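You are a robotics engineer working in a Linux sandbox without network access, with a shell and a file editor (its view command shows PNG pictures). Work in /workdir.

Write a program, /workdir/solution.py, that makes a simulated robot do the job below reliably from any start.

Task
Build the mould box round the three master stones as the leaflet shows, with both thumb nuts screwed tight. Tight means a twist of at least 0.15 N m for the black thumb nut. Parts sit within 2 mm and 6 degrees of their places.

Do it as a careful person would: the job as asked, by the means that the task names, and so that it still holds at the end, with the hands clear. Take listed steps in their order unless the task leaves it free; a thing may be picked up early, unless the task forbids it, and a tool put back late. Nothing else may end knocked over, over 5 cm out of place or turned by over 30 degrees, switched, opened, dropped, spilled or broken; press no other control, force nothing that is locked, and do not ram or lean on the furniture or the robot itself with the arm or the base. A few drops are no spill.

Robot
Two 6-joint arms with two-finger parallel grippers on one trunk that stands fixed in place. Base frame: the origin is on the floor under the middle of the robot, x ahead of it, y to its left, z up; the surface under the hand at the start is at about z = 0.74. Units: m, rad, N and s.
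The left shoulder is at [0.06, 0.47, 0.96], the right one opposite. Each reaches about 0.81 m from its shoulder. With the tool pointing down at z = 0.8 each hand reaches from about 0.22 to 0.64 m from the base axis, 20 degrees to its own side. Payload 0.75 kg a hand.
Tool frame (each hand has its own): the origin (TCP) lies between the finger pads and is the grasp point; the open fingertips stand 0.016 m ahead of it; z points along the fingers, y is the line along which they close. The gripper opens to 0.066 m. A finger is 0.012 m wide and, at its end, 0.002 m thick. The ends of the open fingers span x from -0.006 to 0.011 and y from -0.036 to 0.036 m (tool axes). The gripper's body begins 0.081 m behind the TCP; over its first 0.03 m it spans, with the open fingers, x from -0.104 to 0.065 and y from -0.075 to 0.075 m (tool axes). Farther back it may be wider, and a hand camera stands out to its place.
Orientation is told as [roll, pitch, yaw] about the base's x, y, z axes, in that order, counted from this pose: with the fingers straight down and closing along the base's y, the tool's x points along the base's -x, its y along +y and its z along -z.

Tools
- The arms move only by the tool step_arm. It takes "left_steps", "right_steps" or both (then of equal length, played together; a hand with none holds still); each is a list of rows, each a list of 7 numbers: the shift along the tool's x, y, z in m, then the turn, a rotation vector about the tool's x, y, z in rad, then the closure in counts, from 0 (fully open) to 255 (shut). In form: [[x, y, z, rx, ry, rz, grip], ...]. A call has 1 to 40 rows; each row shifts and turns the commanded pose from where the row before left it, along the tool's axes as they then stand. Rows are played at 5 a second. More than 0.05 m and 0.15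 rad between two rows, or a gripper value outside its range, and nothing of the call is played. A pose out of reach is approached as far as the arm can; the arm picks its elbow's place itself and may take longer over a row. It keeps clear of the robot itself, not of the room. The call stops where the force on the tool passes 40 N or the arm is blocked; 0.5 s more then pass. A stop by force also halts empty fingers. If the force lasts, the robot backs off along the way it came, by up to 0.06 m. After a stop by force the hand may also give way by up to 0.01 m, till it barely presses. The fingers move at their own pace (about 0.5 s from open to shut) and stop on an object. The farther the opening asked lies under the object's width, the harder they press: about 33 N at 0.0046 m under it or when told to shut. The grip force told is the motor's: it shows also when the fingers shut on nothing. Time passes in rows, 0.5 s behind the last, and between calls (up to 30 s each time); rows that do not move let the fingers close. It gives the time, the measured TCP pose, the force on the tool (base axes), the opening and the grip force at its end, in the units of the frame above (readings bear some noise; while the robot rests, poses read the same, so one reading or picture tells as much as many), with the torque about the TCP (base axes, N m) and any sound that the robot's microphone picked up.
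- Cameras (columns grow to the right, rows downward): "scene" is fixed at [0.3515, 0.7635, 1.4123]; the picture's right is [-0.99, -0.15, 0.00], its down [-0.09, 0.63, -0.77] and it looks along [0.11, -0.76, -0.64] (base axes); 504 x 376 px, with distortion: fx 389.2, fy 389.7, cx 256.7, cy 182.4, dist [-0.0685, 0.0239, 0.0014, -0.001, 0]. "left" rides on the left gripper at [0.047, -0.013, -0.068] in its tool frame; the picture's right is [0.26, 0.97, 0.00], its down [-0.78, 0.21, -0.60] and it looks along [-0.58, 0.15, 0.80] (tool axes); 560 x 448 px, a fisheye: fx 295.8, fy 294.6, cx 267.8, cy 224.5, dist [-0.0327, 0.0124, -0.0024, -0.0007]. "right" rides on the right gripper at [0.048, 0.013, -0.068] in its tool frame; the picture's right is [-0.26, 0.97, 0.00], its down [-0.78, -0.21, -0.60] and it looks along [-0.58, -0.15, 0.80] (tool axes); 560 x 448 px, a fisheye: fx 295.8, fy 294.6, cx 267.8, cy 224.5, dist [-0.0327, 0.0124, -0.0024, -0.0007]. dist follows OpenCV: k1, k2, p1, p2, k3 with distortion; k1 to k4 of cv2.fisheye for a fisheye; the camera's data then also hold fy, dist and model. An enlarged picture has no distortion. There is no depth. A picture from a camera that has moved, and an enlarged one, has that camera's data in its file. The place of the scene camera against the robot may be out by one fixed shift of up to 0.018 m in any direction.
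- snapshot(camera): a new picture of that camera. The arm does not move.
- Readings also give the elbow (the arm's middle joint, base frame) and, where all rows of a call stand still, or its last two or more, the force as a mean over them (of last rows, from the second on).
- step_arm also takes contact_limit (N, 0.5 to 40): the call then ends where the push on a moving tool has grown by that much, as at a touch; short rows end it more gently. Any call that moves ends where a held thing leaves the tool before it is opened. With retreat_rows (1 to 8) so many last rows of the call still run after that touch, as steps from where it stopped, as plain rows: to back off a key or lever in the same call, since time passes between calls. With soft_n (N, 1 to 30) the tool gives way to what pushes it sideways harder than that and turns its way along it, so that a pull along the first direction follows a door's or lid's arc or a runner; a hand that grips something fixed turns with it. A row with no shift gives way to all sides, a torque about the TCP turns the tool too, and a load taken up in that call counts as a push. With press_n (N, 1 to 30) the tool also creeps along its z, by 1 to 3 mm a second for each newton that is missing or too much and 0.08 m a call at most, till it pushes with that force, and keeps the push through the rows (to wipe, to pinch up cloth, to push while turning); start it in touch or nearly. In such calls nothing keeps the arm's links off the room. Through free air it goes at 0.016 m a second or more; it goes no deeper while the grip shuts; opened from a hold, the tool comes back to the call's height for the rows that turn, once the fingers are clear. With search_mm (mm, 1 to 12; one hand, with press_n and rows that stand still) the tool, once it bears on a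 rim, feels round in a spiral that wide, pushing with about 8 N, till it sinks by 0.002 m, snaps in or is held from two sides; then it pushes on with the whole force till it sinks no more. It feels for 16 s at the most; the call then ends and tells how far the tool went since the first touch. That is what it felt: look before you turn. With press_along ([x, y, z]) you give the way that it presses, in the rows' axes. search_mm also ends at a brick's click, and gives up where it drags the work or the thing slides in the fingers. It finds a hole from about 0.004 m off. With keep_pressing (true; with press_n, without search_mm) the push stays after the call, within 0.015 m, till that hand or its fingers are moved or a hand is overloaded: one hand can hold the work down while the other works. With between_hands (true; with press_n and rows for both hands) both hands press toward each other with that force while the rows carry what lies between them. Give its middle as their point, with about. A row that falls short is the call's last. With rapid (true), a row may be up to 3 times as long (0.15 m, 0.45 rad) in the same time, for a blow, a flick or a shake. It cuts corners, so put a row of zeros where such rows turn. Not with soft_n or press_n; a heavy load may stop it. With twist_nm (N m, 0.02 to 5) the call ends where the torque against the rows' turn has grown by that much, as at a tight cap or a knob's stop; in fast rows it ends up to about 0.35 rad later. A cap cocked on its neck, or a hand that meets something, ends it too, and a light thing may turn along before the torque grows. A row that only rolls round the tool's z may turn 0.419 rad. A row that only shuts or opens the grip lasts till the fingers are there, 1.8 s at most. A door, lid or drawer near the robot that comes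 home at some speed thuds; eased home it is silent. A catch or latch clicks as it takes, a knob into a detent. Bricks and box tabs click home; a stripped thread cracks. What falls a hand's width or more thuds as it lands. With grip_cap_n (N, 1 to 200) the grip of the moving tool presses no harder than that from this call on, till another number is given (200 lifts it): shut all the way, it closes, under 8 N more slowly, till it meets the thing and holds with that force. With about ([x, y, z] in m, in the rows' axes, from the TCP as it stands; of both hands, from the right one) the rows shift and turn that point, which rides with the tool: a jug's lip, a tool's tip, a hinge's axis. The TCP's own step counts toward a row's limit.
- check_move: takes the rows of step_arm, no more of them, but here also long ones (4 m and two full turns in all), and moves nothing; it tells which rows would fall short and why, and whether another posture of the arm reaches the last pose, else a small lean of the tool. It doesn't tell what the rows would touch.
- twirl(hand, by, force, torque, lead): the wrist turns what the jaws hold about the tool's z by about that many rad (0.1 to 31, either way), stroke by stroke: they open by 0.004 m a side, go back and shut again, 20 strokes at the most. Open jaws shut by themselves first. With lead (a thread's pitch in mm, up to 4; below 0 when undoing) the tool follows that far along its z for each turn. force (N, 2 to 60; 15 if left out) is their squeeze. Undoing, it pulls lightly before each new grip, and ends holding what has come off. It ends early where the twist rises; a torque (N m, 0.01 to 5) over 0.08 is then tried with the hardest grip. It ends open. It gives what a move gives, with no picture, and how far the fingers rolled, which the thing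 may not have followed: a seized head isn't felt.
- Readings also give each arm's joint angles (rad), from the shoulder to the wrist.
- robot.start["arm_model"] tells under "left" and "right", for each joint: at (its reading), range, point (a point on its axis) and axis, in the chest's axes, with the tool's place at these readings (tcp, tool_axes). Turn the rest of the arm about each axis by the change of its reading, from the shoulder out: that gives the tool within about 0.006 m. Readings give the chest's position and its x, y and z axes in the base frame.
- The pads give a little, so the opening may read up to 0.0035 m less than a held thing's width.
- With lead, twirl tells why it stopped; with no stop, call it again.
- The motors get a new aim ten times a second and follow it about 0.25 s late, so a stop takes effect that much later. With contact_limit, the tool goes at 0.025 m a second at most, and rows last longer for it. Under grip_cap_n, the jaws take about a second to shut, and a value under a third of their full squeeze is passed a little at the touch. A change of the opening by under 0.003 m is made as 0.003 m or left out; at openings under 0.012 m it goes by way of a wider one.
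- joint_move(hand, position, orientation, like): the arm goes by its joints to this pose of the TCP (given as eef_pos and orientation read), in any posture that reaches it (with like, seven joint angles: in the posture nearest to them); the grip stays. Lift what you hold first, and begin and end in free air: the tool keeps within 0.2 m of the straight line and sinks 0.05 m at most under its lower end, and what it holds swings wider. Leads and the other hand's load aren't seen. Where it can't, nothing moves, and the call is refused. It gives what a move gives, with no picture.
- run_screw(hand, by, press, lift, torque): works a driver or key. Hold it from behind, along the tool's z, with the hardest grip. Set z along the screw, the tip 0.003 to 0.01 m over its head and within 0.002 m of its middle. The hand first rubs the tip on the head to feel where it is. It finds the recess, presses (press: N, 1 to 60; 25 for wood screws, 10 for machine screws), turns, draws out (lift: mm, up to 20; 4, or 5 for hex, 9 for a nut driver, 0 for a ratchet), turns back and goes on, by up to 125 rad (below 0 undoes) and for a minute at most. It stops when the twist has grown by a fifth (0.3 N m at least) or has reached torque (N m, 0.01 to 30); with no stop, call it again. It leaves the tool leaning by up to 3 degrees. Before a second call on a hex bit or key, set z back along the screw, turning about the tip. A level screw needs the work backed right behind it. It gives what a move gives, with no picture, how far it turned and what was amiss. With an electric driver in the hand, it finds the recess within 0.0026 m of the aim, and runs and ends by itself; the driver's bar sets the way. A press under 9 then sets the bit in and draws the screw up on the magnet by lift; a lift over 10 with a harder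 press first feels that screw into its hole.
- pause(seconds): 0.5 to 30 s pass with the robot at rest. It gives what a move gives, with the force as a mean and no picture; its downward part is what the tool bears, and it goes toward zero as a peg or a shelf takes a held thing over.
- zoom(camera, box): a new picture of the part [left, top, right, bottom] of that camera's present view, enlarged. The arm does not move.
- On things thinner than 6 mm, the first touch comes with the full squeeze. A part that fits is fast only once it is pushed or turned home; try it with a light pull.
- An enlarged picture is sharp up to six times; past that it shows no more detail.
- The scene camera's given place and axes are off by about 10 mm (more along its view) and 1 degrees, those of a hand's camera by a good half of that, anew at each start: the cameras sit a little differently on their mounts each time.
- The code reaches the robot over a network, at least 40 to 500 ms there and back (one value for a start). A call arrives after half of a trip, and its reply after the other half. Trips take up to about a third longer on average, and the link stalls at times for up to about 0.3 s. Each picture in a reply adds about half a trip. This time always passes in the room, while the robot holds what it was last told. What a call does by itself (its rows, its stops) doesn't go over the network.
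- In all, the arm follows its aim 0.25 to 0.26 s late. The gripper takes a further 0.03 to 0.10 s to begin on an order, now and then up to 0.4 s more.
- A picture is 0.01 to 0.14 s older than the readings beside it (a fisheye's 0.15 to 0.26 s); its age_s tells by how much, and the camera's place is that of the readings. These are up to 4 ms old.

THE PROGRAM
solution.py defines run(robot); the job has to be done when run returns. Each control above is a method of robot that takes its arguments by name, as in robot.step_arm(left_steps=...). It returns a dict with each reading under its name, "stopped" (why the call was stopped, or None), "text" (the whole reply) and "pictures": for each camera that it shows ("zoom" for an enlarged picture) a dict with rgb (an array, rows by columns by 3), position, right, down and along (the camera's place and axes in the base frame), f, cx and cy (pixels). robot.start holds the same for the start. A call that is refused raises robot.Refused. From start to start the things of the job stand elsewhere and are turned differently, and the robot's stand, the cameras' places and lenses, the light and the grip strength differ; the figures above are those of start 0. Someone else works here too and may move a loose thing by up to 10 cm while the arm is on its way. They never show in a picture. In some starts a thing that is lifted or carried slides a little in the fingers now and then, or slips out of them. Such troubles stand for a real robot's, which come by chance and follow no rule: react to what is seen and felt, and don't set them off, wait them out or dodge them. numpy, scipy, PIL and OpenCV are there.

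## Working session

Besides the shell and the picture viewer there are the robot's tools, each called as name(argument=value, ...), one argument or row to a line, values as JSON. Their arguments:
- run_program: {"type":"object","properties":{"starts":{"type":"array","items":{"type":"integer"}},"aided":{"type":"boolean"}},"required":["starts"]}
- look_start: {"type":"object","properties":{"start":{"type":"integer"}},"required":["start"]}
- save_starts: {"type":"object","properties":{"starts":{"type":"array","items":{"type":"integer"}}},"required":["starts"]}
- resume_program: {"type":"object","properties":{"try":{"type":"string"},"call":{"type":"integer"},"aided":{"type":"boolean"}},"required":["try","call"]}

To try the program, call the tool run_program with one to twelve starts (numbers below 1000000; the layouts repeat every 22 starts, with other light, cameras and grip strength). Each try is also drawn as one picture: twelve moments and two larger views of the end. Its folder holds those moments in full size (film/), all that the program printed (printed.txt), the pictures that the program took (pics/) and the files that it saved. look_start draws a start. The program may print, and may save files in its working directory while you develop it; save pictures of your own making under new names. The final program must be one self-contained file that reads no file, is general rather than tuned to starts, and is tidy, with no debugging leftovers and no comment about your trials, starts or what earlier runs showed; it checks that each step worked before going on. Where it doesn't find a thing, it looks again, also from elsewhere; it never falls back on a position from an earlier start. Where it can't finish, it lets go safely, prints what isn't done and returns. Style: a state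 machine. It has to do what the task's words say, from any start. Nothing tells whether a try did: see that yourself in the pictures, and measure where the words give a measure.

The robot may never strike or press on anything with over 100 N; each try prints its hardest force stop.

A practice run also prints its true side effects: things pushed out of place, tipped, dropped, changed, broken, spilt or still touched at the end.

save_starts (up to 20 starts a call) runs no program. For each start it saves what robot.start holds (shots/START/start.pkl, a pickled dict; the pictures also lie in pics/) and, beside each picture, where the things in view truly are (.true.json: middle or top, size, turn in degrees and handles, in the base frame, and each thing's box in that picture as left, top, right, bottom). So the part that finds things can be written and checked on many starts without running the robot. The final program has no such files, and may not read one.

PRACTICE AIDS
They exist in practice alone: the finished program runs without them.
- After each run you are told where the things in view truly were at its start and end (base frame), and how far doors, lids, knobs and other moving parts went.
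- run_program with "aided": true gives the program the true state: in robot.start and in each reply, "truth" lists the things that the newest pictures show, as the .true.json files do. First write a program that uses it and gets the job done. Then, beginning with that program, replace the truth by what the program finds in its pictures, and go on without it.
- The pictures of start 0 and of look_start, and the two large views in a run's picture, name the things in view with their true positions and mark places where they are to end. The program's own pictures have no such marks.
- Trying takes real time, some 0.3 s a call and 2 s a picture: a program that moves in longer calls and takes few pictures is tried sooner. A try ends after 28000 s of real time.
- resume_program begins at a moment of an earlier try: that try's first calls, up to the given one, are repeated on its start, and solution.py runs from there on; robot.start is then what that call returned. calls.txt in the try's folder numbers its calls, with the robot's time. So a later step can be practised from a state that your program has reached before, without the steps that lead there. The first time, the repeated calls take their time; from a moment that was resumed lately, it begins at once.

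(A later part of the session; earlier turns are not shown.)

```bash
cd /workdir; cat src/d_kin.py src/h_find.py; cat dev/hooks.py dev/build.py dev/fake.py dev/s2.py dev/L.sh
```

```text
# ---------------------------------------------------------------- the arms' geometry

SIDES = ("left", "right")
USED_JOINTS = [0, 1, 3, 4, 5, 6]


class Linkage:
    """Waist, shoulder, elbow and a three-joint wrist; every angle counts about +z or +y when upright."""

    def __init__(self, start, side):
        model = start["arm_model"][side]
        points = np.array(model["point"], float)[USED_JOINTS]
        axes = np.array(model["axis"], float)[USED_JOINTS]
        self.signs = np.array([1.0, 1, 1, 1, 1, 1])
        self.signs[[0, 3, 5]] = np.sign(axes[0, 2])
        self.limits = np.sort(np.array(model["range"], float)[USED_JOINTS] * self.signs[:, None], axis=1)
        self.shoulder = points[1] + np.round(start["chest position"], 3)
        at = np.array(model["at"], float)[USED_JOINTS] * self.signs
        self.upper = (about_z(at[0]) @ about_y(at[1])).T @ (points[2] - points[1]) * [1, 0, 1]
        self.forearm = norm(points[4] - points[2])
        self.hand = norm(np.array(model["tcp"]) - points[4])

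    def frames(self, q):
        """Tool pose, and a point on each joint's axis with that axis."""
        waist = about_z(q[0])
        fore = waist @ about_y(q[1] + q[2])
        rolled = fore @ about_z(q[3])
        R = rolled @ about_y(q[4]) @ about_z(q[5])
        elbow = self.shoulder + waist @ about_y(q[1]) @ self.upper
        wrist = elbow + fore[:, 2] * self.forearm
        points = np.array([self.shoulder, self.shoulder, elbow, wrist, wrist, wrist])
        axes = np.array([Z, waist[:, 1], waist[:, 1], fore[:, 2], rolled[:, 1], R[:, 2]])
        return pose(wrist + R[:, 2] * self.hand, R), points, axes

    def forward(self, q):
        return self.frames(q)[0]

    def jacobian(self, q):
        T, points, axes = self.frames(q)
        return np.vstack([np.cross(axes, T[:3, 3] - points).T, axes.T])

    def inverse(self, T):
        """Joint angles, elbow up, for one pose or an array of them; NaN where the wrist can't get there."""
        reach = T[..., :3, 3] - T[..., :3, 2] * self.hand - self.shoulder
        upper, level = norm(self.upper), np.hypot(reach[..., 0], reach[..., 1])
        cosine = (level ** 2 + reach[..., 2] ** 2 - upper ** 2 - self.forearm ** 2) / (2 * upper * self.forearm)
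        cosine = np.where(np.abs(cosine) < 1, cosine, np.nan)
        bend, crank = np.arccos(cosine), np.arctan2(self.upper[0], self.upper[2])
        lead = np.arctan2(self.forearm * np.sin(bend), upper + self.forearm * cosine)
        q0 = np.arctan2(reach[..., 1], reach[..., 0])
        q1 = np.arctan2(level, reach[..., 2]) - lead - crank
        q2 = bend + crank
        W = about_y(-q1 - q2) @ about_z(-q0) @ T[..., :3, :3]
        return np.stack([q0, q1, q2, np.arctan2(W[..., 1, 2], W[..., 0, 2]), np.arccos(np.clip(W[..., 2, 2], -1, 1)),
                         np.arctan2(W[..., 2, 1], -W[..., 2, 0])], -1)

    def strain(self, q):
        """What it costs to work at these joint angles; infinite out of reach or close to a limit."""
        room = np.minimum(q - self.limits[:, 0], self.limits[:, 1] - q).min(-1)
        bend = q[..., 2] - np.arctan2(self.upper[0], self.upper[2])
        cost = 2 * ramp(room, 0.15, 0.035) + 2 * ramp(bend, 0.9, 0.4) + ramp(q[..., 4], 0.6, 0.25) + 0.05 * q[..., 5] ** 2
        return np.where(np.isnan(cost), np.inf, cost)

    def weight_torque(self, q, load):
        """Rough torque of the arm's own weight and its load on each joint."""
        T, points, axes = self.frames(q)
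        masses = [(1, 0.8, 0.3 * points[1] + 0.7 * points[2]), (2, 0.7, 0.35 * points[2] + 0.65 * points[4]),
                  (4, 0.8, T[:3, 3] - 0.12 * T[:3, 2]), (4, 2 * load, T[:3, 3])]
        torque = np.zeros(6)
        for last, mass, centre in masses:
            torque[:last + 1] += (axes * np.cross(centre - points, -9.81 * mass * Z)).sum(1)[:last + 1]
        return torque


def read_pose(reply, side):
    R = Rotation.from_euler("xyz", reply[side + "_orientation"]).as_matrix() @ TOOL_DOWN
    return pose(reply[side + "_eef_pos"], R)


# ---------------------------------------------------------------- finding things in pictures


def dark_areas(view):
    """Where the robot's own dark fingers and links may show."""
    brightness = cv2.GaussianBlur(view.rgb.mean(2), (0, 0), 1)
    dark = (brightness < np.percentile(brightness, 80) * 0.36).astype(np.uint8)
    return widened(cv2.morphologyEx(dark, cv2.MORPH_OPEN, np.ones((13, 13))), 15)


def search_base(view):
    """Rough place of the base, as the rectangle that is bluest against its surroundings, and how clear it is."""
    corners = box_corners(np.r_[-BASE_HALF, 0], np.r_[BASE_HALF, 0])[[0, 4, 6, 2]]
    rim, along = polyline(corners, closed=True, pitch=20 * MM)
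    outward = np.cross(unit(along), Z) * 12 * MM
    probes = np.vstack([rim - outward, rim + outward])
    pitch, low = 4 * MM, np.array([0.0, -0.7])
    cells = np.stack(np.meshgrid(np.arange(250), np.arange(350), indexing="ij"), -1).reshape(-1, 2)
    tones, shown = view.tones_at(np.c_[low + cells * pitch, np.full(len(cells), BASE_TOP - 5 * MM)])
    blue = np.where(shown, tones[:, 2] - tones[:, 1], np.nan).reshape(250, 350)
    places = np.stack(np.meshgrid(np.arange(0.3, 0.75, 0.008), np.arange(-0.35, 0.35, 0.008)), -1).reshape(-1, 2)
    best = 0.0, None
    for yaw in np.arange(-30, 31, 5) * DEG:
        index = ((places[:, None] + (probes @ about_z(yaw).T)[:, :2] - low) / pitch + 0.5).astype(int)
        inner, outer = np.split(blue[index[..., 0], index[..., 1]], 2, axis=1)
        merit = np.nan_to_num(np.clip((inner - outer - 0.1) / 0.3, -1, 1)).mean(1)
        if merit.max() > best[0]:
            best = merit.max(), np.r_[places[merit.argmax()], yaw]
    return best


WORK_LOW, WORK_HIGH = np.array([-0.228, -0.6]), np.array([0.18, 0.6])
# For each material: how far its hues scatter, and the least and most brightness that it shows.
SCATTER = {WOOD: (0.035, -1.2, 0.5), TABLE: (0.035, -0.7, 0.6), SLATE: (0.025, -1.3, 0.2), WHITE: (0.03, -0.7, 0.6),
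           TEAL: (0.15, -1.5, 0.2), STONE: (0.03, -0.7, 0.35), ORANGE: (0.11, -1.5, 0.5), BLACK: (0.04, -2.5, -0.25)}
WARMING = np.array([0.055, -0.085], np.float32)


def widened(mask, size):
    return cv2.dilate(mask.astype(np.uint8), np.ones((size, size), np.uint8)) > 0


class Colours:
    """A picture held against what the known things should look like."""

    def __init__(self, view, scene, board, limbs):
        self.view, self.eye = view, view.cam[:3, 3]
        u, v = np.meshgrid(np.arange(0.5, view.width, 2), np.arange(0.5, view.height, 2))
        pixels = np.c_[u.ravel(), v.ravel()]
        rays = view.rays(pixels)
        depth, material, upward = cast(self.eye, rays, scene)
        ground = apply(inv(board), view.on_level(pixels, TABLE_Z + 0.01))[:, :2]
        hidden = (material >= FINGER) | ~view.shows(pixels)
        hidden |= (material == TABLE) & ((ground < WORK_LOW) | (ground > WORK_HIGH)).any(1)
        for ball in limbs:
            offset = ball[:3] - self.eye
            hidden |= offset @ offset - np.maximum(rays @ offset, 0) ** 2 < (ball[3] + 0.02) ** 2
        self.depth, material, upward, hidden = (a.reshape(u.shape).repeat(2, 0).repeat(2, 1)[:view.height, :view.width]
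                                                for a in (depth, material, upward, hidden))
        self.hidden = widened(hidden, 7)
        plain = ~self.hidden & (material <= SLATE) & (upward > 0.9)
        balance = np.median(view.tones[plain] - LOOKS[material[plain]], 0) if plain.any() else 0
        self.tones = (view.tones - balance).astype(np.float32)
        misfits = {each: self.misfit(each) for each in SCATTER}
        unexplained = np.full(hidden.shape, 3.5, np.float32)
        for each, misfit in misfits.items():
            near = widened(material <= TABLE if each <= TABLE else material == each, 7)
            unexplained[near] = np.minimum(unexplained, misfit)[near]
        # From -1 where a pixel shows the known things to 1 where it shows that material in their stead.
        self.evidence = {each: np.clip((unexplained - misfit) / 1.5, -1, 1) * ~self.hidden for each, misfit in misfits.items()}

    def misfit(self, material):
        """How unlike the material each pixel is; shaded faces are tinted by the wood round them."""
        scatter, darkest, brightest = SCATTER[material]
        look = LOOKS[material].astype(np.float32)
        hue, brightness = self.tones[..., 1:] - look[1:], self.tones[..., 0]
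        shade = np.clip(look[0] - brightness, 0, 1) * (3 if material == BLACK else 1) + 0.2
        hue = hue - np.clip(hue @ WARMING / (WARMING @ WARMING), 0, shade)[..., None] * WARMING
        glare = brightness - np.clip(brightness, darkest, brightest)
        return np.minimum(np.sqrt((hue ** 2).sum(-1) / scatter ** 2 + (glare / 0.15) ** 2), 3.5)

    def in_plain_view(self, points):
        """Which points show from near by, with nothing in front of them or right beside them."""
        pixels, distance = self.view.project(points), np.linalg.norm(points - self.eye, axis=1)
        plain = self.view.shows(pixels, 30) & (distance < 0.33)
        u, v = pixels[plain].astype(int).T
        plain[plain] = ~widened(self.hidden, 45)[v, u] & (self.depth[v, u] > distance[plain] - 0.01)
        return plain

    def silhouette(self, shape, T):
        """The pixels that a thing would cover."""
        mask = np.zeros(self.depth.shape, np.uint8)
        for solid in shape.solids:
            pixels = np.clip(self.view.project(apply(T, solid.corners)), -2000, 2000)
            pixels -= 0.5 * unit(pixels - pixels.mean(0))
            cv2.fillConvexPoly(mask, cv2.convexHull((pixels * 16).astype(np.int32)), 1, shift=4)
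        return mask

    def backing(self, kind, T):
        """Evidence for a part at this pose: its sum, its mean, and the share of the part that is in view."""
        mask = self.silhouette(kind.shape, T) > 0
        shown = mask & ~self.hidden & (self.depth > norm(T[:3, 3] - self.eye) - 0.5 * kind.half.max())
        if not shown.any():
            return 0.0, 0.0, 0.0
        framed = self.view.shows(self.view.project(apply(T, kind.shape.corners))).mean()
        total = float(self.evidence[kind.material][shown].sum())
        return total, total / shown.sum(), framed * shown.sum() / mask.sum()


TIPS = np.array([np.eye(3)] + [rot(about_z(way * DEG) @ Y * tip * DEG) for way in range(0, 360, 45) for tip in range(5, 41, 4)])


def resting_poses(kind, R, place, slabs):
    """A part laid level on the slabs at a place, and tipped over their edge if that brings it lower."""
    points = kind.shape.filling @ R.T
    points = points[points[:, 2] < points[:, 2].min() + 6 * MM]

    def heights(tips):
        tipped = points @ np.swapaxes(tips, 1, 2)
        floor = np.full(tipped.shape[:2], TABLE_Z)
        for slab in slabs:
            solid = slab.shape.solids[0]
            over = (np.abs(apply(inv(slab.T), tipped + [*place, 0]) - solid.middle) < solid.half)[..., :2].all(-1)
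            floor[over] = slab.T[2, 3] + solid.middle[2] + solid.half[2]
        return (floor - tipped[..., 2]).max(1), np.ptp(floor)

    (level,), step = heights(TIPS[:1])
    poses = [pose([*place, level], R)]
    if step and not (kind is CONE and R[2, 2] > 0.9):
        height = heights(TIPS)[0]
        if height.min() < level - 0.3 * MM:
            poses.append(pose([*place, height.min()], TIPS[height.argmin()] @ R))
    return poses


def guess_poses(colours, evidence, kind, pixel, slabs):
    """Resting poses of a part near a pixel, each with the evidence that its silhouette gathers."""
    view, guesses = colours.view, []

    def slide(T, share):
        mask = colours.silhouette(kind.shape, T)
        x, y, w, h = cv2.boundingRect(mask)
        if not w:
            return 0.0, T
        r = int(share * max(w, h)) + 2
        window = cv2.getRectSubPix(evidence, (w + 2 * r, h + 2 * r), (x + (w - 1) / 2, y + (h - 1) / 2))
        _, total, _, shift = cv2.minMaxLoc(cv2.matchTemplate(window, mask[y:y + h, x:x + w].astype(np.float32), cv2.TM_CCORR))
        return total, pose(view.on_level(view.project(T[:3, 3]) + shift - r, T[2, 3])[0], T[:3, :3])

    middle = view.on_level(pixel, BASE_TOP - 5 * MM)[0]
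    rough = [(*slide(pose(middle, R), 0.5), R, odds) for R, odds in attitudes(kind)]
    for _, T, R, odds in sorted(rough, key=lambda guess: -guess[0] * guess[3])[:5]:
        for T in resting_poses(kind, R, T[:2, 3], slabs):
            total, T = slide(T, 0.2)
            guesses.append((total * odds, odds, kind, T, norm(T[:3, :3] - R) > 1e-6))
    return guesses


def find_parts(colours, kinds, scene, slabs):
    """The loose parts of these kinds that the picture shows, each as its kind, its pose and how sure that is."""
    view, found = colours.view, []
    evidence = {kind.material: colours.evidence[kind.material].copy() for kind in kinds}
    blobs = (np.max(list(evidence.values()), 0) > 0.6).astype(np.uint8)
    blobs = cv2.morphologyEx(blobs, cv2.MORPH_OPEN, np.ones((5, 5), np.uint8))
    pixel_area = (colours.depth / view.focal[0]) ** 2 * (colours.depth < 0.5)
    for _ in range(10):
        count, labels = cv2.connectedComponents(blobs)
        areas = np.bincount(labels.ravel(), pixel_area.ravel())[1:]
        if count < 2 or areas.max() < 120 * MM ** 2:
            break
        blob = labels == areas.argmax() + 1
        core = np.array(cv2.minMaxLoc(cv2.distanceTransform(blob.astype(np.uint8), cv2.DIST_L2, 3))[3], float)
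        guesses = [guess for kind in kinds
                   if evidence[kind.material][blob].mean() > 0.2 and areas.max() > 0.8 * kind.half[0] * kind.half[2]
                   for guess in guess_poses(colours, evidence[kind.material], kind, core, slabs)]
        guesses.sort(key=lambda guess: -guess[0])
        best = 0.0, None
        for total, odds, kind, T, tipped in guesses[:5]:
            if total > 0.8 * guesses[0][0]:
                cov = spread((2, 2, 1.5), (5, 5, 8) if tipped else (0.7, 0.7, 8))
                fit = fit_edges(view, [Thing(kind.shape, T)], [], scene, T[:3, 3], cov, spacing=2.5)
                T = nudged(T, fit.twist)
                total, mean, share = colours.backing(kind, T)
                merit = total * odds * (0.3 + fit.score) * (0.5 + share)
                if mean > 0.35 and share > 0.6 and fit.score > 0.25 and merit > best[0]:
                    best = merit, (kind, T, mean * share ** 3 * fit.score * np.sqrt(fit.count))
        if best[1]:
            found.append(best[1])
            covered = widened(colours.silhouette(best[1][0].shape, best[1][1]), 9)
            blob = covered if (covered & blob).any() else blob
            for own in evidence.values():
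                own[covered] = np.minimum(own[covered], 0)
        blobs[blob] = 0
    return found

# ---- development hooks
import os, pickle, time, io, traceback
UNITS = np.array([1e3]*3+[180/np.pi]*3)
class Dev:
    call=0; t=0.0; n=0; out=None; on=True; t0=time.time(); truth=None
def _fmt(a):
    if isinstance(a,Fit): return 'fit(n%d s%.2f %s%s)'%(a.count,a.score,_fmt(a.twist*UNITS),'' if getattr(a,'taken',True) else ' REJECTED')
    if isinstance(a,np.ndarray) and a.shape==(4,4):
        return '<%.1f %.1f %.1f tilt%.0f/%.0f yaw%.0f>'%(*(a[:3,3]*1e3),tilt_of(a)/DEG,heading(a[:3,2])/DEG,heading(a[:3,0])/DEG)
    if isinstance(a,np.ndarray): return '['+' '.join('%.1f'%v if np.ndim(v)==0 else _fmt(v) for v in a)+']'
    if isinstance(a,(float,np.floating)): return '%.2f'%a
    return str(a)
def log(*a):
    line='%d|%.0f %s'%(Dev.call,Dev.t,' '.join(map(_fmt,a)))
    if Dev.out: Dev.out.write(line+'\n'); Dev.out.flush()
    else: print(line)
def keep(view,fit):
    if not Dev.on: return
    im=np.clip(view.rgb,0,255).astype(np.uint8).copy()
    if fit.edges is not None and fit.count:
        for p,s in zip(fit.edges.pixels,fit.support):
            cv2.circle(im,tuple(int(round(16*v)) for v in p),12,(0,255,0) if s>0.4 else (255,255,0) if s>0.15 else (255,0,0),-1,cv2.LINE_AA,4)
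    Dev.n+=1
    cv2.imwrite('ov/%04d_%03d.jpg'%(Dev.call,Dev.n%1000),im[...,::-1],[cv2.IMWRITE_JPEG_QUALITY,88])
TRUE_NAMES={'oval stone':'oval master stone','round stone':'round master stone','small stone':'small master stone','cone':'orange sprue cone','thumb nut':'black thumb nut','long wall':'long white wall','cross wall':'teal cross wall'}
def truth(bench,kind,T):
    if not Dev.truth or T is None: return
    base=[x for x in Dev.truth if 'base' in x['name']]; own=[x for x in Dev.truth if x['name']==TRUE_NAMES[kind.name]]
    if not base or not own: return
    B=pose([*base[0]['centre'][:2],BASE_TOP],about_z(wrap(base[0]['yaw']*DEG,np.pi/2))); L=inv(bench.base)@T
    x=min(own,key=lambda x:norm(apply(inv(B),x['centre'])-L[:3,3])); c=apply(inv(B),x['centre'])
    log('   TRUE',c*1e3,'est-true',(L[:3,3]-c)*1e3,'foot/top',(np.array(x['foot_top_z'])-BASE_TOP)*1e3,'tilt',x['tilt'],'base',B[:2,3]*1e3,base[0]['yaw'],'est',bench.base[:2,3]*1e3,heading(bench.base[:3,0])/DEG)
def _shared():
    return {k:v for k,v in globals().items() if isinstance(v,(Kind,Shape)) or isinstance(v,type) and v.__module__==Kind.__module__} | {v.name+'.shape':v.shape for v in globals().values() if isinstance(v,Kind)}
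class _P(pickle.Pickler):
    def persistent_id(s,o): return 'robot' if isinstance(o,Counter) else s.names.get(id(o))
class _U(pickle.Unpickler):
    def persistent_load(s,k): return s.robot if k=='robot' else s.objs[k]
def checkpoint(job,state):
    log('==',state.__name__,'real %.0f'%(time.time()-Dev.t0))
    if not Dev.on: return
    with open('ck/%04d_%s.pkl'%(Dev.call,state.__name__),'wb') as f:
        p=_P(f); p.names={id(v):k for k,v in _shared().items()}; p.dump((job,state.__name__))
def restore(path,robot):
    u=_U(open(path,'rb')); u.robot=robot; u.objs=_shared(); return u.load()
class Counter:
    def __init__(s,robot): s.robot=robot; s.start=robot.start; s.Refused=robot.Refused; s.f=open('replies.pkl','wb')
    def __getattr__(s,name):
        def call(**kw):
            Dev.call+=1
            r=getattr(s.robot,name)(**kw); Dev.t=r.get('t',Dev.t); Dev.truth=r.get('truth') or Dev.truth
            pickle.dump((Dev.call,name,kw,{**r,'pictures':{k:{a:b for a,b in v.items() if a!='rgb'} for k,v in r.get('pictures',{}).items()}}),s.f); s.f.flush()
            return r
        return call
def run(robot):
    for d in('ov','ck'): os.makedirs(d,exist_ok=True)
    Dev.out=open('log.txt','w'); robot=Counter(robot)
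    if RESUME:
        Dev.call=int(os.path.basename(RESUME)[:4]); job,state=restore(RESUME,robot)
    else: job,state=Job(robot),'find_base'
    try:
        if 'experiment' in globals(): experiment(job,state)
        else: job.run(getattr(job,state))
    except Exception: log(traceback.format_exc()); print(traceback.format_exc()[-900:])
    print('calls',Dev.call,'t',Dev.t,'real %.0f'%(time.time()-Dev.t0),'seated',sum(p.seat is not None for p in job.bench.parts),'setbacks',job.setbacks)
import sys,glob,re
# usage: build.py [--final] [--resume RUN CALL] [extra files]  -> solution.py
a=sys.argv[1:]
parts=sorted(glob.glob('/workdir/src/[a-z]_*.py'))
txt=''.join(open(f).read().rstrip('\n')+'\n\n' for f in parts)
if '--final' in a:
    txt=''.join(l for l in txt.splitlines(True) if not l.rstrip().endswith('#D'))
    txt=re.sub(r'\n{4,}','\n\n\n',txt)
else:
    res=None
    if a[:1]==['--resume']:
        res=sorted(glob.glob('/workdir/runs/%s*/ck/%04d_*%s*'%(a[1],int(a[2].split('_')[0]),a[2].partition('_')[2])))[0]; a=a[3:]; print(res)
    txt+='RESUME=%r\n'%res+open('/workdir/dev/hooks.py').read()
    for f in a: txt+='\n'+open(f).read()
open('/workdir/solution.py','w').write(txt.rstrip('\n')+'\n')
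compile(txt,'solution.py','exec')
# offline dry run: perfect arms, pictures faked away; checks the planner and the flow
exec(open('/workdir/dev/load.py').read()); exec(open('/workdir/dev/tr.py').read())
def plan_only(s,verbose=True):
    st=pickle.load(open('/workdir/shots/%d/start.pkl'%s,'rb'))
    class R: start=st; Refused=RuntimeError
    job=Job(R); b=job.bench; B,parts=true_parts(s)
    job.rig.calibration.x[:3]=[B[0,3],B[1,3],0]; b.lay_out()
    for k,T,tilt in parts:
        if k in WALLS: continue
        p=next((p for p in b.of_kind(k) if p.T is None),None)
        if p is None: continue
        if k is CONE and tilt>45: T=T@pose(rotation=about_y(79*DEG))
        p.T=T
    out=[]
    for seats in b.steps:
        for it in range(8):
            if all(map(b.occupant,seats)): break
            t0=time.time(); leg=next_leg(b,seats,job.random)
            if not leg:
                out.append('!!NOWAY(%s)'%','.join(x.name for x in seats if not b.occupant(x)))
                for x in seats:
                    if not b.occupant(x):
                        p=next(p for p in b.of_kind(x.kind) if p.seat is None); p.seat=x; p.local=x.local
                break
            p=leg.part; p.seat=leg.station.seat; p.T=leg.station.T
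            if p.seat: p.local=p.seat.local
            h=leg.hold
            out.append('%s:%s%s%.0f'%(leg.arm.side[0],p.kind.name[:3],'>' if p.seat else '_',np.degrees(np.arctan2(h[0,2],-h[2,2])))+('/%.0f'%(apply(h,FINGERTIP)[0]*1e3) if p.kind in WALLS else ''))
    print(s,B[:2,3],' '.join(out))
log=lambda *a:None
for s in eval(sys.argv[1]):
    t0=time.time(); plan_only(s); print('   %.1fs'%(time.time()-t0))
exec(open('/workdir/dev/load.py').read()); exec(open('/workdir/dev/tr.py').read())
log=lambda *a:None
def setup(s):
    st=pickle.load(open('/workdir/shots/%d/start.pkl'%s,'rb'))
    class R: start=st; Refused=RuntimeError
    job=Job(R); b=job.bench; B,parts=true_parts(s)
    job.rig.calibration.x[:3]=[B[0,3],B[1,3],0]; b.lay_out()
    for k,T,tilt in parts:
        if k in WALLS: continue
        p=next((p for p in b.of_kind(k) if p.T is None),None)
        if p is None: continue
        if k is CONE and tilt>45: T=T@pose(rotation=about_y(79*DEG))
        p.T=T
    return job,b
def best(stn):
    o=[]
    for a in range(2):
        c=stn.costs[a]+stn.kind.hold_costs; h=stn.kind.holds[c.argmin()]
        o.append('-' if not np.isfinite(c.min()) else '%.1f(%d:%.0f%s)'%(c.min(),np.isfinite(c).sum(),np.degrees(np.arctan2(h[0,2],-h[2,2])),'/%.0f'%(apply(h,FINGERTIP)[0]*1e3) if stn.kind in WALLS else ''))
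    return 'L%s R%s'%tuple(o)
if sys.argv[1]=='seats':
  for s in eval(sys.argv[2]):
    job,b=setup(s); print(s,b.base[:2,3])
    for step in b.steps:
        print('    ',' | '.join(best(Station(b,x.kind,b.seat_pose(x),x)) for x in step))
        for x in step:
            p=next(p for p in b.of_kind(x.kind) if p.seat is None); p.seat=x; p.local=x.local
if sys.argv[1]=='parts':
  for s in eval(sys.argv[2]):
    job,b=setup(s); o=[]
    for step in b.steps:
        for p in b.parts:
            if p.kind in [x.kind for x in step] and p.T is not None:
                stn=Station(b,p.kind,p.T,without=[p])
                if (stn.costs+p.kind.hold_costs).min()>2.5: o.append('%s %s y%.0f %s'%(p.kind.name,np.round(apply(inv(b.base),p.T[:3,3])[:2]*1e3),heading(p.T[:3,0])/DEG,best(stn)))
        for x in step:
            p=next(p for p in b.of_kind(x.kind) if p.seat is None); p.seat=x; p.local=x.local
    print(s,b.base[:2,3],'; '.join(o))
#!/bin/bash
# L.sh run_start from to  : condensed log
awk -F'|' -v a=${2:-0} -v b=${3:-99999} '$1+0>=a && $1+0<=b' /workdir/runs/$1*/log.txt | grep -vE "${4:- (found|locate|fingers|costs) }" | cut -c1-190
```

```bash
cd /workdir; cat src/b_shapes.py src/c_vision.py; cat dev/e5.py dev/ov.py dev/rp.py; ls; ls runs | tail -40
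```

```text
# ---------------------------------------------------------------- what the parts look like

WOOD, TABLE, SLATE, WHITE, TEAL, STONE, ORANGE, BLACK, FINGER, UNKNOWN = range(10)
# Logarithms of brightness, red over green and blue over green, each against those of the board's wood.
LOOKS = np.array([[0, 0, 0], [0.09, -0.046, 0.071], [-0.22, -0.16, 0.30], [0.33, -0.115, 0.205], [-0.22, -0.68, 0.21],
                  [0.05, -0.115, 0.2], [-0.1, 0.36, -0.27], [-0.8, -0.12, 0.21], [-0.9, -0.085, 0.16], [0, 0, 0]])
SHADE, SHADE_DOUBT = 0.45, 0.4
TRUST = np.array([0.5, 1.0, 1.0])
TABLE_Z = 0.74


def polyline(corners, closed=False, pitch=1.0 * MM):
    """Points along a line through the corners, each with the stretch of line that it stands for."""
    corners = np.asarray(corners, float)
    if closed:
        corners = np.vstack([corners, corners[:1]])
    legs = np.diff(corners, axis=0)
    counts = np.maximum(np.round(np.linalg.norm(legs, axis=1) / pitch).astype(int), 1)
    leg = np.repeat(np.arange(len(legs)), counts)
    share = (np.arange(len(leg)) - np.repeat(np.cumsum(counts) - counts, counts) + 0.5) / counts[leg]
    return corners[leg] + legs[leg] * share[:, None], legs[leg] / counts[leg, None]


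def ring(a, b, z, count=48, centre=(0, 0)):
    angles = np.arange(count) * 2 * np.pi / count
    return np.c_[centre[0] + a * np.cos(angles), centre[1] + b * np.sin(angles), np.full(count, z)]


def box_corners(low, high):
    return np.array([[x, y, z] for x in (low[0], high[0]) for y in (low[1], high[1]) for z in (low[2], high[2])], float)


class Solid:
    """A convex piece of one material."""

    def __init__(self, corners, material, rounded=False):
        faces = np.unique(np.round(ConvexHull(corners).equations, 7), axis=0)
        self.normals, self.levels, self.material = faces[:, :3], -faces[:, 3] - 0.05 * MM, material
        self.corners, self.rounded = corners, rounded
        self.middle, self.half = (corners.max(0) + corners.min(0)) / 2, np.ptp(corners, axis=0) / 2
        self.radius = np.linalg.norm(corners - self.middle, axis=1).max()

    def distance(self, points):
        """Distance of points from the box, or the cylinder, round this piece; negative inside."""
        offset = np.abs(points - self.middle)
        out = offset - self.half
        if self.rounded:
            scale = np.hypot(*(offset[:, :2] / self.half[:2]).T) + 1e-9
            out = np.c_[np.hypot(*offset[:, :2].T) * (1 - 1 / scale), out[:, 2]]
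        return np.linalg.norm(np.maximum(out, 0), axis=1) + np.minimum(out.max(1), 0)


class Shape:
    """Convex pieces that hide things, and the edges and round outlines that show in pictures."""

    def __init__(self):
        self.solids, self.clouds = [], []
        self.points, self.tangents, self.marks = np.zeros((3, 0, 3))

    @cached_property
    def corners(self):
        return np.vstack([solid.corners for solid in self.solids])

    @cached_property
    def filling(self):
        """Points that fill the shape."""
        low, high = self.corners.min(0), self.corners.max(0)
        pitch = max(2.5 * MM, (high - low).max() / 30)
        grid = np.stack(np.meshgrid(*[np.linspace(a, b, int((b - a) / pitch) + 2) for a, b in zip(low, high)]), -1)
        grid = grid.reshape(-1, 3)
        inside = np.any([(grid @ s.normals.T <= s.levels + 0.2 * MM).all(1) for s in self.solids], 0)
        return np.vstack([grid[inside], self.corners[::2]])

    def box(self, low, high, material):
        self.solids.append(Solid(box_corners(low, high), material))

    def line(self, corners, closed=False, hollow=0):
        """An edge; with `hollow`, the rim of a dark hollow on that side (1: left, seen from above)."""
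        points, tangents = polyline(corners, closed)
        self.points = np.vstack([self.points, points])
        self.tangents = np.vstack([self.tangents, tangents])
        self.marks = np.vstack([self.marks, hollow * unit(np.cross(Z, tangents))])

    def block(self, low, high, material):
        self.box(low, high, material)
        corners = box_corners(low, high)
        for i in range(8):
            for bit in (1, 2, 4):
                if not i & bit:
                    self.line(corners[[i, i | bit]])

    def round(self, rings, material, centre=(0, 0), outlined=True):
        """A convex body through rings (half width in x, half width in y, height)."""
        self.solids.append(Solid(np.vstack([ring(*r, 32, centre) for r in rings]), material, True))
        if outlined:
            self.clouds.append(np.vstack([ring(*r, 64, centre) for r in rings]))


class Thing:
    """A shape at a pose."""

    def __init__(self, shape, T):
        self.shape, self.T = shape, T


# ---------------------------------------------------------------- pictures


class View:
    """One picture with its lens, and the pose of its camera as far as it is known."""

    def __init__(self, picture, cam=None):
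        self.rgb = np.asarray(picture["rgb"]).astype(np.float32)
        self.height, self.width = self.rgb.shape[:2]
        self.focal = np.array([picture["f"], picture.get("fy", picture["f"])], float)
        self.centre = np.array([picture["cx"], picture["cy"]], float)
        self.fisheye = picture.get("model") == "fisheye"
        self.dist = np.asarray(picture.get("dist", np.zeros(5)), float)
        axes = np.array([picture["right"], picture["down"], picture["along"]], float).T
        self.told = pose(picture["position"], orthonormal(axes))
        self.cam = self.told if cam is None else cam
        blank = (self.rgb.max(2) < 1).astype(np.uint8)
        blank = cv2.morphologyEx(blank, cv2.MORPH_OPEN, np.ones((5, 5), np.uint8))
        self.blind = cv2.dilate(blank, np.ones((9, 9), np.uint8)) > 0

    def project(self, points):
        x, y, z = apply(inv(self.cam), points).T
        k = self.dist
        if self.fisheye:
            r = np.hypot(x, y) + 1e-12
            angle = np.minimum(np.arctan2(r, z), 1.7)
            a = angle ** 2
            scale = angle * (1 + a * (k[0] + a * (k[1] + a * (k[2] + a * k[3])))) / r
            return np.stack([x * scale, y * scale], -1) * self.focal + self.centre
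        z = np.maximum(z, 1e-4)
        x, y = x / z, y / z
        a = np.minimum(x * x + y * y, 2.0)
        scale = 1 + a * (k[0] + a * (k[1] + a * k[4]))
        u = x * scale + 2 * k[2] * x * y + k[3] * (a + 2 * x * x)
        v = y * scale + 2 * k[3] * x * y + k[2] * (a + 2 * y * y)
        return np.stack([u, v], -1) * self.focal + self.centre

    def rays(self, pixels):
        """Unit directions, in the base frame, of the given pixels."""
        K = np.array([[self.focal[0], 0, self.centre[0]], [0, self.focal[1], self.centre[1]], [0, 0, 1]])
        pixels = np.asarray(pixels, float).reshape(-1, 1, 2)
        undistort = cv2.fisheye.undistortPoints if self.fisheye else cv2.undistortPoints
        flat = undistort(pixels, K, self.dist).reshape(-1, 2)
        return unit(np.c_[flat, np.ones(len(flat))]) @ self.cam[:3, :3].T

    def on_level(self, pixels, z):
        """Where the pixels' rays meet the level z."""
        rays, eye = self.rays(pixels), self.cam[:3, 3]
        return eye + rays * ((z - eye[2]) / np.minimum(rays[:, 2], -1e-3))[:, None]

    def shows(self, pixels, border=3):
        u, v = pixels.T
        inside = (u > border) & (u < self.width - 1 - border) & (v > border) & (v < self.height - 1 - border)
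        inside[inside] = ~self.blind[v[inside].astype(int), u[inside].astype(int)]
        return inside

    def sample(self, pixels):
        pixels = pixels.astype(np.float32)
        return cv2.remap(self.rgb, pixels[..., 0], pixels[..., 1], cv2.INTER_LINEAR, borderMode=cv2.BORDER_REPLICATE)

    @cached_property
    def tones(self):
        """Logarithms of brightness, red over green and blue over green."""
        return features(np.log(cv2.GaussianBlur(self.rgb, (0, 0), 0.8) + 6))

    def tones_at(self, points):
        """Tones where the points show, and which of them do."""
        pixels = self.project(points)
        shown = self.shows(pixels)
        u, v = np.where(shown[:, None], np.round(pixels), 0).astype(int).T
        return self.tones[v, u], shown


def cast(eye, rays, things):
    """First hit of each ray: its distance, its material and how far its face looks up."""
    depth = np.where(rays[:, 2] < -1e-3, (TABLE_Z - 0.02 - eye[2]) / np.minimum(rays[:, 2], -1e-3), 9.0)
    material = np.full(len(rays), TABLE)
    upward = np.ones(len(rays))
    for thing in things:
        R = thing.T[:3, :3]
        origin, local = (eye - thing.T[:3, 3]) @ R, rays @ R
        for solid in thing.shape.solids:
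            offset = solid.middle - origin
            along = local @ offset
            near = np.flatnonzero(offset @ offset - np.maximum(along, 0) ** 2 < solid.radius ** 2)
            if not len(near):
                continue
            slope = local[near] @ solid.normals.T
            with np.errstate(divide="ignore", invalid="ignore"):
                meet = (solid.levels - solid.normals @ origin) / slope
            entries = np.where(slope < 0, meet, -np.inf)
            face = entries.argmax(1)
            enter = entries[np.arange(len(near)), face]
            hit = (enter < np.where(slope >= 0, meet, np.inf).min(1)) & (enter > 0) & (enter < depth[near])
            depth[near[hit]] = enter[hit]
            material[near[hit]] = solid.material
            upward[near[hit]] = solid.normals[face[hit]] @ R[2]
    return depth, material, upward


def outline(points, eye):
    """Points and tangents along the outline of a convex cloud as seen from the eye."""
    ahead = unit(points.mean(0) - eye)
    across = unit(np.cross(ahead, X if abs(ahead[0]) < 0.8 else Y))
    offsets = points - eye
    flat = offsets @ np.c_[across, np.cross(ahead, across)] / np.maximum(offsets @ ahead, 1e-4)[:, None]
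    corners = points[cv2.convexHull(flat.astype(np.float32), returnPoints=False).ravel()]
    return polyline(corners, closed=True)


def features(change):
    """Relative changes of red, green and blue as changes of brightness and two hues."""
    red, green, blue = np.moveaxis(change, -1, 0)
    return np.stack([(red + green + blue) / 3, red - green, blue - green], -1)


class Edges:
    """The edges of some things that a view should show, with the colour step due across each."""

    def __init__(self, view, things, scene, spacing):
        eye = view.cam[:3, 3]
        points, tangents, marks, owner = [], [], [], []
        for index, thing in enumerate(things):
            shape, local_eye = thing.shape, apply(inv(thing.T), eye)
            groups = [(shape.points, shape.tangents, shape.marks)]
            for cloud in shape.clouds:
                p, t = outline(cloud, local_eye)
                groups.append((p, t, np.zeros_like(p)))
            for p, t, m in groups:
                points.append(apply(thing.T, p))
                tangents.append(t @ thing.T[:3, :3].T)
                marks.append(m @ thing.T[:3, :3].T)
                owner.append(np.full(len(p), index))
        points, tangents, marks, owner = map(np.concatenate, (points, tangents, marks, owner))
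        pixels = view.project(points)
        along = view.project(points + tangents * 0.1) - pixels
        length = np.linalg.norm(along, axis=1) * 10
        steps = np.floor(np.cumsum(np.minimum(length, spacing)) / spacing + 1e-6)
        keep = view.shows(pixels) & (np.diff(steps, prepend=-1) > 0) & (length > 1e-3)
        self.count = 0
        if not keep.any():
            return
        points, marks, owner, pixels, along = points[keep], marks[keep], owner[keep], pixels[keep], unit(along[keep])
        normal = along[:, ::-1] * [1, -1]
        rays = np.concatenate([unit(points - eye), view.rays(pixels - normal * 1.5), view.rays(pixels + normal * 1.5)])
        depth, material, upward = (a.reshape(3, -1) for a in cast(eye, rays, scene))
        distance = np.linalg.norm(points - eye, axis=1)
        step = LOOKS[material[2]] - LOOKS[material[1]]
        step[:, 0] += SHADE * (np.maximum(upward[2], 0) - np.maximum(upward[1], 0))
        side = np.sign(((view.project(points + marks * 1e-4) - pixels) * normal).sum(1))
        marked = marks.any(1) & (material[1] == material[2])
        step[marked, 0] = -0.5 * side[marked]
        unsure = ~marked & (material[1] != material[2]) & (upward[1:].min(0) < 0.7)
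        seen = (depth[0] > distance - 2.5 * MM) & (depth[1:].min(0) > distance - 12 * MM)
        seen &= (material != UNKNOWN).all(0) & (np.linalg.norm(step * TRUST, axis=1) > 0.12)
        self.count = int(seen.sum())
        self.points, self.owner, self.pixels = points[seen], owner[seen], pixels[seen]
        self.normal, self.along, self.step = normal[seen], along[seen], step[seen]
        self.unsure = unsure[seen]
        self.gradient = np.stack([((view.project(self.points + axis * 1e-5) - self.pixels) * self.normal).sum(1)
                                  for axis in np.eye(3)], -1) / 1e-5

    def jacobian(self, pivot):
        """Pixels that each edge moves across itself for a twist of the things about the pivot."""
        return np.c_[self.gradient, np.cross(self.points - pivot, self.gradient)]

    def profile(self, view, reach, pitch):
        """How well the picture shows the due step, from 0 to 1, at offsets across each edge."""
        offsets = np.arange(-np.ceil(reach / pitch), np.ceil(reach / pitch) + 1) * pitch
        pixels = self.pixels[:, None] + self.normal[:, None] * offsets[None, :, None]
        colour = sum(view.sample(pixels + self.along[:, None] * k) for k in (-1.5, 0, 1.5)) / 3 + 10
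        slope = gaussian_filter1d(colour, max(0.7 / pitch, 0.7), axis=1, order=1, mode="nearest") / pitch
        level = gaussian_filter1d(colour, 5 / pitch, axis=1, mode="nearest")
        change = features(slope / level) * TRUST * 3.2
        strength = 0
        for shading in (-SHADE_DOUBT, SHADE_DOUBT):
            due = (self.step + shading * self.unsure[:, None] * X) * TRUST
            size = np.linalg.norm(due, axis=1)[:, None]
            match = np.einsum("nsc,nc->ns", change, due) / size
            fitting = np.maximum(match, 0) ** 2 / (np.linalg.norm(change, axis=2) + 0.02)
            strength = np.maximum(strength, fitting / (0.06 + 0.25 * size))
        strength *= view.shows(pixels.reshape(-1, 2), 1).reshape(strength.shape)
        return offsets, strength


def peaks(offsets, strength):
    """The three clearest steps along each profile: their offsets and their weights."""
    left, middle, right = strength[:, :-2], strength[:, 1:-1], strength[:, 2:]
    height = np.where((middle >= left) & (middle > right), middle, 0)
    order = np.argsort(-height, axis=1)[:, :4]
    left, middle, right, height = (np.take_along_axis(a, order, 1) for a in (left, middle, right, height))
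    fine = 0.5 * (left - right) / np.minimum(left - 2 * middle + right, -1e-9)
    place = offsets[order + 1] + np.clip(fine, -0.5, 0.5) * (offsets[1] - offsets[0])
    weight = height ** 2 / (height ** 2 + 0.5) * (height / (height[:, :1] + 1e-9)) ** 0.5
    return place, weight


def settle(J, place, weight, mean, cov, start, widths, noise):
    """Pulls the edges to the steps near them, within narrowing widths, against a Gaussian prior."""
    prior, x = np.linalg.inv(cov), start
    for width in widths:
        miss = place - (J @ x)[:, None]
        pull = weight * np.exp(-0.5 * (miss / width) ** 2)
        share = pull / (pull.sum(1, keepdims=True) + 0.15)
        w = share.sum(1) / max(noise, 1.5 * width) ** 2
        aim = (share * place).sum(1) / (share.sum(1) + 1e-9)
        info = J.T @ (J * w[:, None])
        x = np.linalg.solve(info + prior, J.T @ (w * aim) + prior @ mean)
    return x, info, pull.max(1)


class Fit:
    """Outcome of laying things' edges on a picture: the twist that does it, and how sure it is."""

    def __init__(self, twist, info=None, support=(), edges=None):
        self.twist, self.edges, self.support = twist, edges, np.asarray(support)
        self.info = np.zeros((6, 6)) if info is None else info
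        self.count = len(self.support)
        self.score = float(self.support.mean()) if self.count else 0.0


EDGE_NOISE = 2.0


def fit_edges(view, things, carried, fixed, pivot, cov, spacing=5.0):
    """Finds the twist about the pivot that lays the things' edges on the picture's.

    The things in `carried` move along and those in `fixed` stay; both only hide edges.
    """
    twist, now = np.zeros(6), cov
    random = np.random.default_rng(0)
    result = Fit(twist)
    for round_ in range(6):
        motion = nudged(pose(pivot), twist) @ pose(-pivot)
        movers = [Thing(t.shape, motion @ t.T) for t in things]
        scene = movers + [Thing(t.shape, motion @ t.T) for t in carried] + list(fixed)
        edges = Edges(view, movers, scene, spacing)
        if edges.count < 8:
            return Fit(twist)
        J = edges.jacobian(pivot + twist[:3])
        wander = np.percentile(np.sqrt(np.einsum("ni,ij,nj->n", J, now, J)), 85)
        reach = float(np.clip(3 * wander + 4, 6, 70))
        place, weight = peaks(*edges.profile(view, reach, 0.5 if reach < 12 else 1.0))
        starts = [np.zeros(6)]
        width = float(np.clip(wander / 3, 1.5, 7))
        if wander > 2.5:
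            guesses = random.multivariate_normal(np.zeros(6), now * 1.5, 1500, method="eigh")
            few = slice(None, None, max(1, edges.count // 200))
            miss = place[few] - (guesses @ J[few].T)[:, :, None]
            merit = (weight[few] / (1 + (miss / width) ** 2)).max(2).sum(1)
            starts += list(guesses[np.argsort(-merit)[:10]])
        final = 0.8 if wander < 12 else 1.5
        widths = np.r_[np.geomspace(width * 1.3, final, 8), final, final]
        best = None
        for start in starts:
            x, info, support = settle(J, place, weight, -twist, cov, start, widths, EDGE_NOISE)
            total = twist + x
            merit = support.sum() - total @ np.linalg.solve(cov, total) * max(0.3, edges.count / 400)
            if best is None or merit > best[0]:
                best = merit, x, info, support
        _, x, info, support = best
        twist = between(pose(pivot), nudged(nudged(pose(pivot), twist), x))
        result = Fit(twist, info, support, edges)
        moved = float(np.abs(J @ x).max())
        if moved < 0.7 and reach < 12:
            break
        now = np.linalg.inv(np.linalg.inv(now) * 4 + info / (1 + moved ** 2))
    return result

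def experiment(job,state):
    rig,hands=job.rig,job.hands; arm=rig.arms[0]; L=arm.link; rng=np.random.default_rng(0)
    hands.park(rig.arms[1]); q0=np.array([-0.58,0.72,1.04,-0.76,0.91,1.37]); hands.travel(arm,arm.pose_at(q0))
    c0=L.inverse(arm.aim); rec=[]
    def go(c,tag):
        rig.play(arm,arm.rows(L.forward(c))); rec.append((tag,c-c0,arm.q-q0))
    for j in (2,4,5,1):
        e=np.eye(6)[j]; go(c0-.06*e,'pre'); go(c0,'j%d'%j)
        for k in range(1,9): go(c0+.002*k*e,'j%d'%j)
    for k in range(4): go(c0+.016*e,'still')
    c=c0.copy()
    for k in range(120):
        c=c0+.7*(c-c0)+rng.normal(0,1,6)*np.array([4,16,8,6,6,5])*1e-3; go(c,'rand')
    pickle.dump(rec,open('rec.pkl','wb'))
import sys,glob,cv2,numpy as np
# ov.py RUN call[:idx]... -> pics/m1.png
run=glob.glob('/workdir/runs/%s*'%sys.argv[1])[0]; fs=[]
for a in sys.argv[2:]:
    c,_,i=a.partition(':'); l=sorted(glob.glob(run+'/ov/%04d_*.jpg'%int(c)))
    if i=='r': l=glob.glob(run+'/pics/%03d_*.png'%int(c))
    elif i: l=[l[int(k)] for k in i.split(',')]
    fs+=l
ims=[cv2.imread(f) for f in fs]; cols=min(3,len(ims)); H=max(i.shape[0] for i in ims); W=560
out=np.zeros(((len(ims)+cols-1)//cols*H,cols*W,3),np.uint8)
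for k,i in enumerate(ims):
    out[k//cols*H:k//cols*H+i.shape[0],k%cols*W:k%cols*W+i.shape[1]]=i
    cv2.putText(out,fs[k].split('/')[-1],(k%cols*W+4,k//cols*H+18),0,0.55,(255,0,255),2)
cv2.imwrite('/workdir/pics/m1.png',out)
import pickle,sys,glob,re
d=glob.glob('/workdir/runs/%s*'%sys.argv[1])[0]; want=eval('['+sys.argv[2]+']'); pat=sys.argv[3] if len(sys.argv)>3 else '.'
f=open(d+'/replies.pkl','rb')
while True:
    try: c,n,kw,r=pickle.load(f)
    except EOFError: break
    if c in want: print('--',c,n,{k:(len(v) if isinstance(v,list) and len(v)>4 else v) for k,v in kw.items()}); print('\n'.join(l for l in r['text'].splitlines() if re.search(pat,l) and not l.startswith('chest')))
dev
mont.py
pics
runs
shots
solution.py
src
start0
tools_truth.py
002_start0
003_start0
005_start9
006_start0
007_start0
008_start4
009_start4
010_start1
010_start4
010_start7
011_start4
012_start1
012_start4
013_start4
014_start4
015_start1
016_start1
017_start0
017_start1
017_start2
017_start7
018_start0
018_start1
018_start2
018_start4
018_start7
018_start9
019_start0
019_start1
019_start2
019_start4
019_start9
020_start0
020_start4
```

View /workdir/start0/pics/000_scene.png

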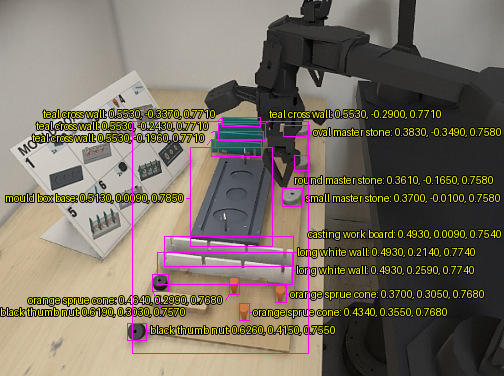

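```bash
cd /workdir; for r in runs/019_*; do echo $r; cat $r/printed.txt | tail -2; grep -E "VERIFY|SETBACK|== tighten|leg .*nut|NO WAY" $r/log.txt | cut -c1-150; ls $r/ck | tail -3; done
```

```text
runs/019_start0
calls 253 t 396.3 real 546 seated 3 setbacks 1
53|107 VERIFY far long wall [0.6 -0.3 1.0] 1.49
77|147 VERIFY near long wall [0.5 -1.0 0.1] 0.31
129|222 VERIFY cross wall 3 [1.1 -0.4 1.7] 0.80
168|279 VERIFY cross wall 2 [0.9 -0.8 0.7] 0.80
202|328 VERIFY cross wall 3 [1.2 -0.6 2.1] 1.05
253|396 SETBACK the cross wall doesn't go in
0210_carry.pkl
0211_insert.pkl
0253_recover.pkl
runs/019_start1
calls 60 t 138.0 real 125 seated 1 setbacks 1
55|123 VERIFY far long wall [0.3 -0.7 0.5] 0.49
60|138 SETBACK the left arm was stopped
0055_choose.pkl
0057_grasp.pkl
0060_recover.pkl
runs/019_start2
calls 704 t 46.3 real 84 seated 0 setbacks 0
runs/019_start4
calls 399 t 1044.6 real 795 seated 0 setbacks 2
53|125 VERIFY far long wall [2.4 -4.5 6.9] 5.78
58|134 SETBACK the long wall is not in the fingers
399|1045 SETBACK the long wall doesn't go in
0298_carry.pkl
0299_insert.pkl
0399_recover.pkl
runs/019_start9
calls 149 t 323.6 real 469 seated 0 setbacks 1
51|110 VERIFY near long wall [0.3 -0.7 -0.5] 0.22
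149|324 SETBACK the long wall doesn't go in
0059_carry.pkl
0060_insert.pkl
0149_recover.pkl
```

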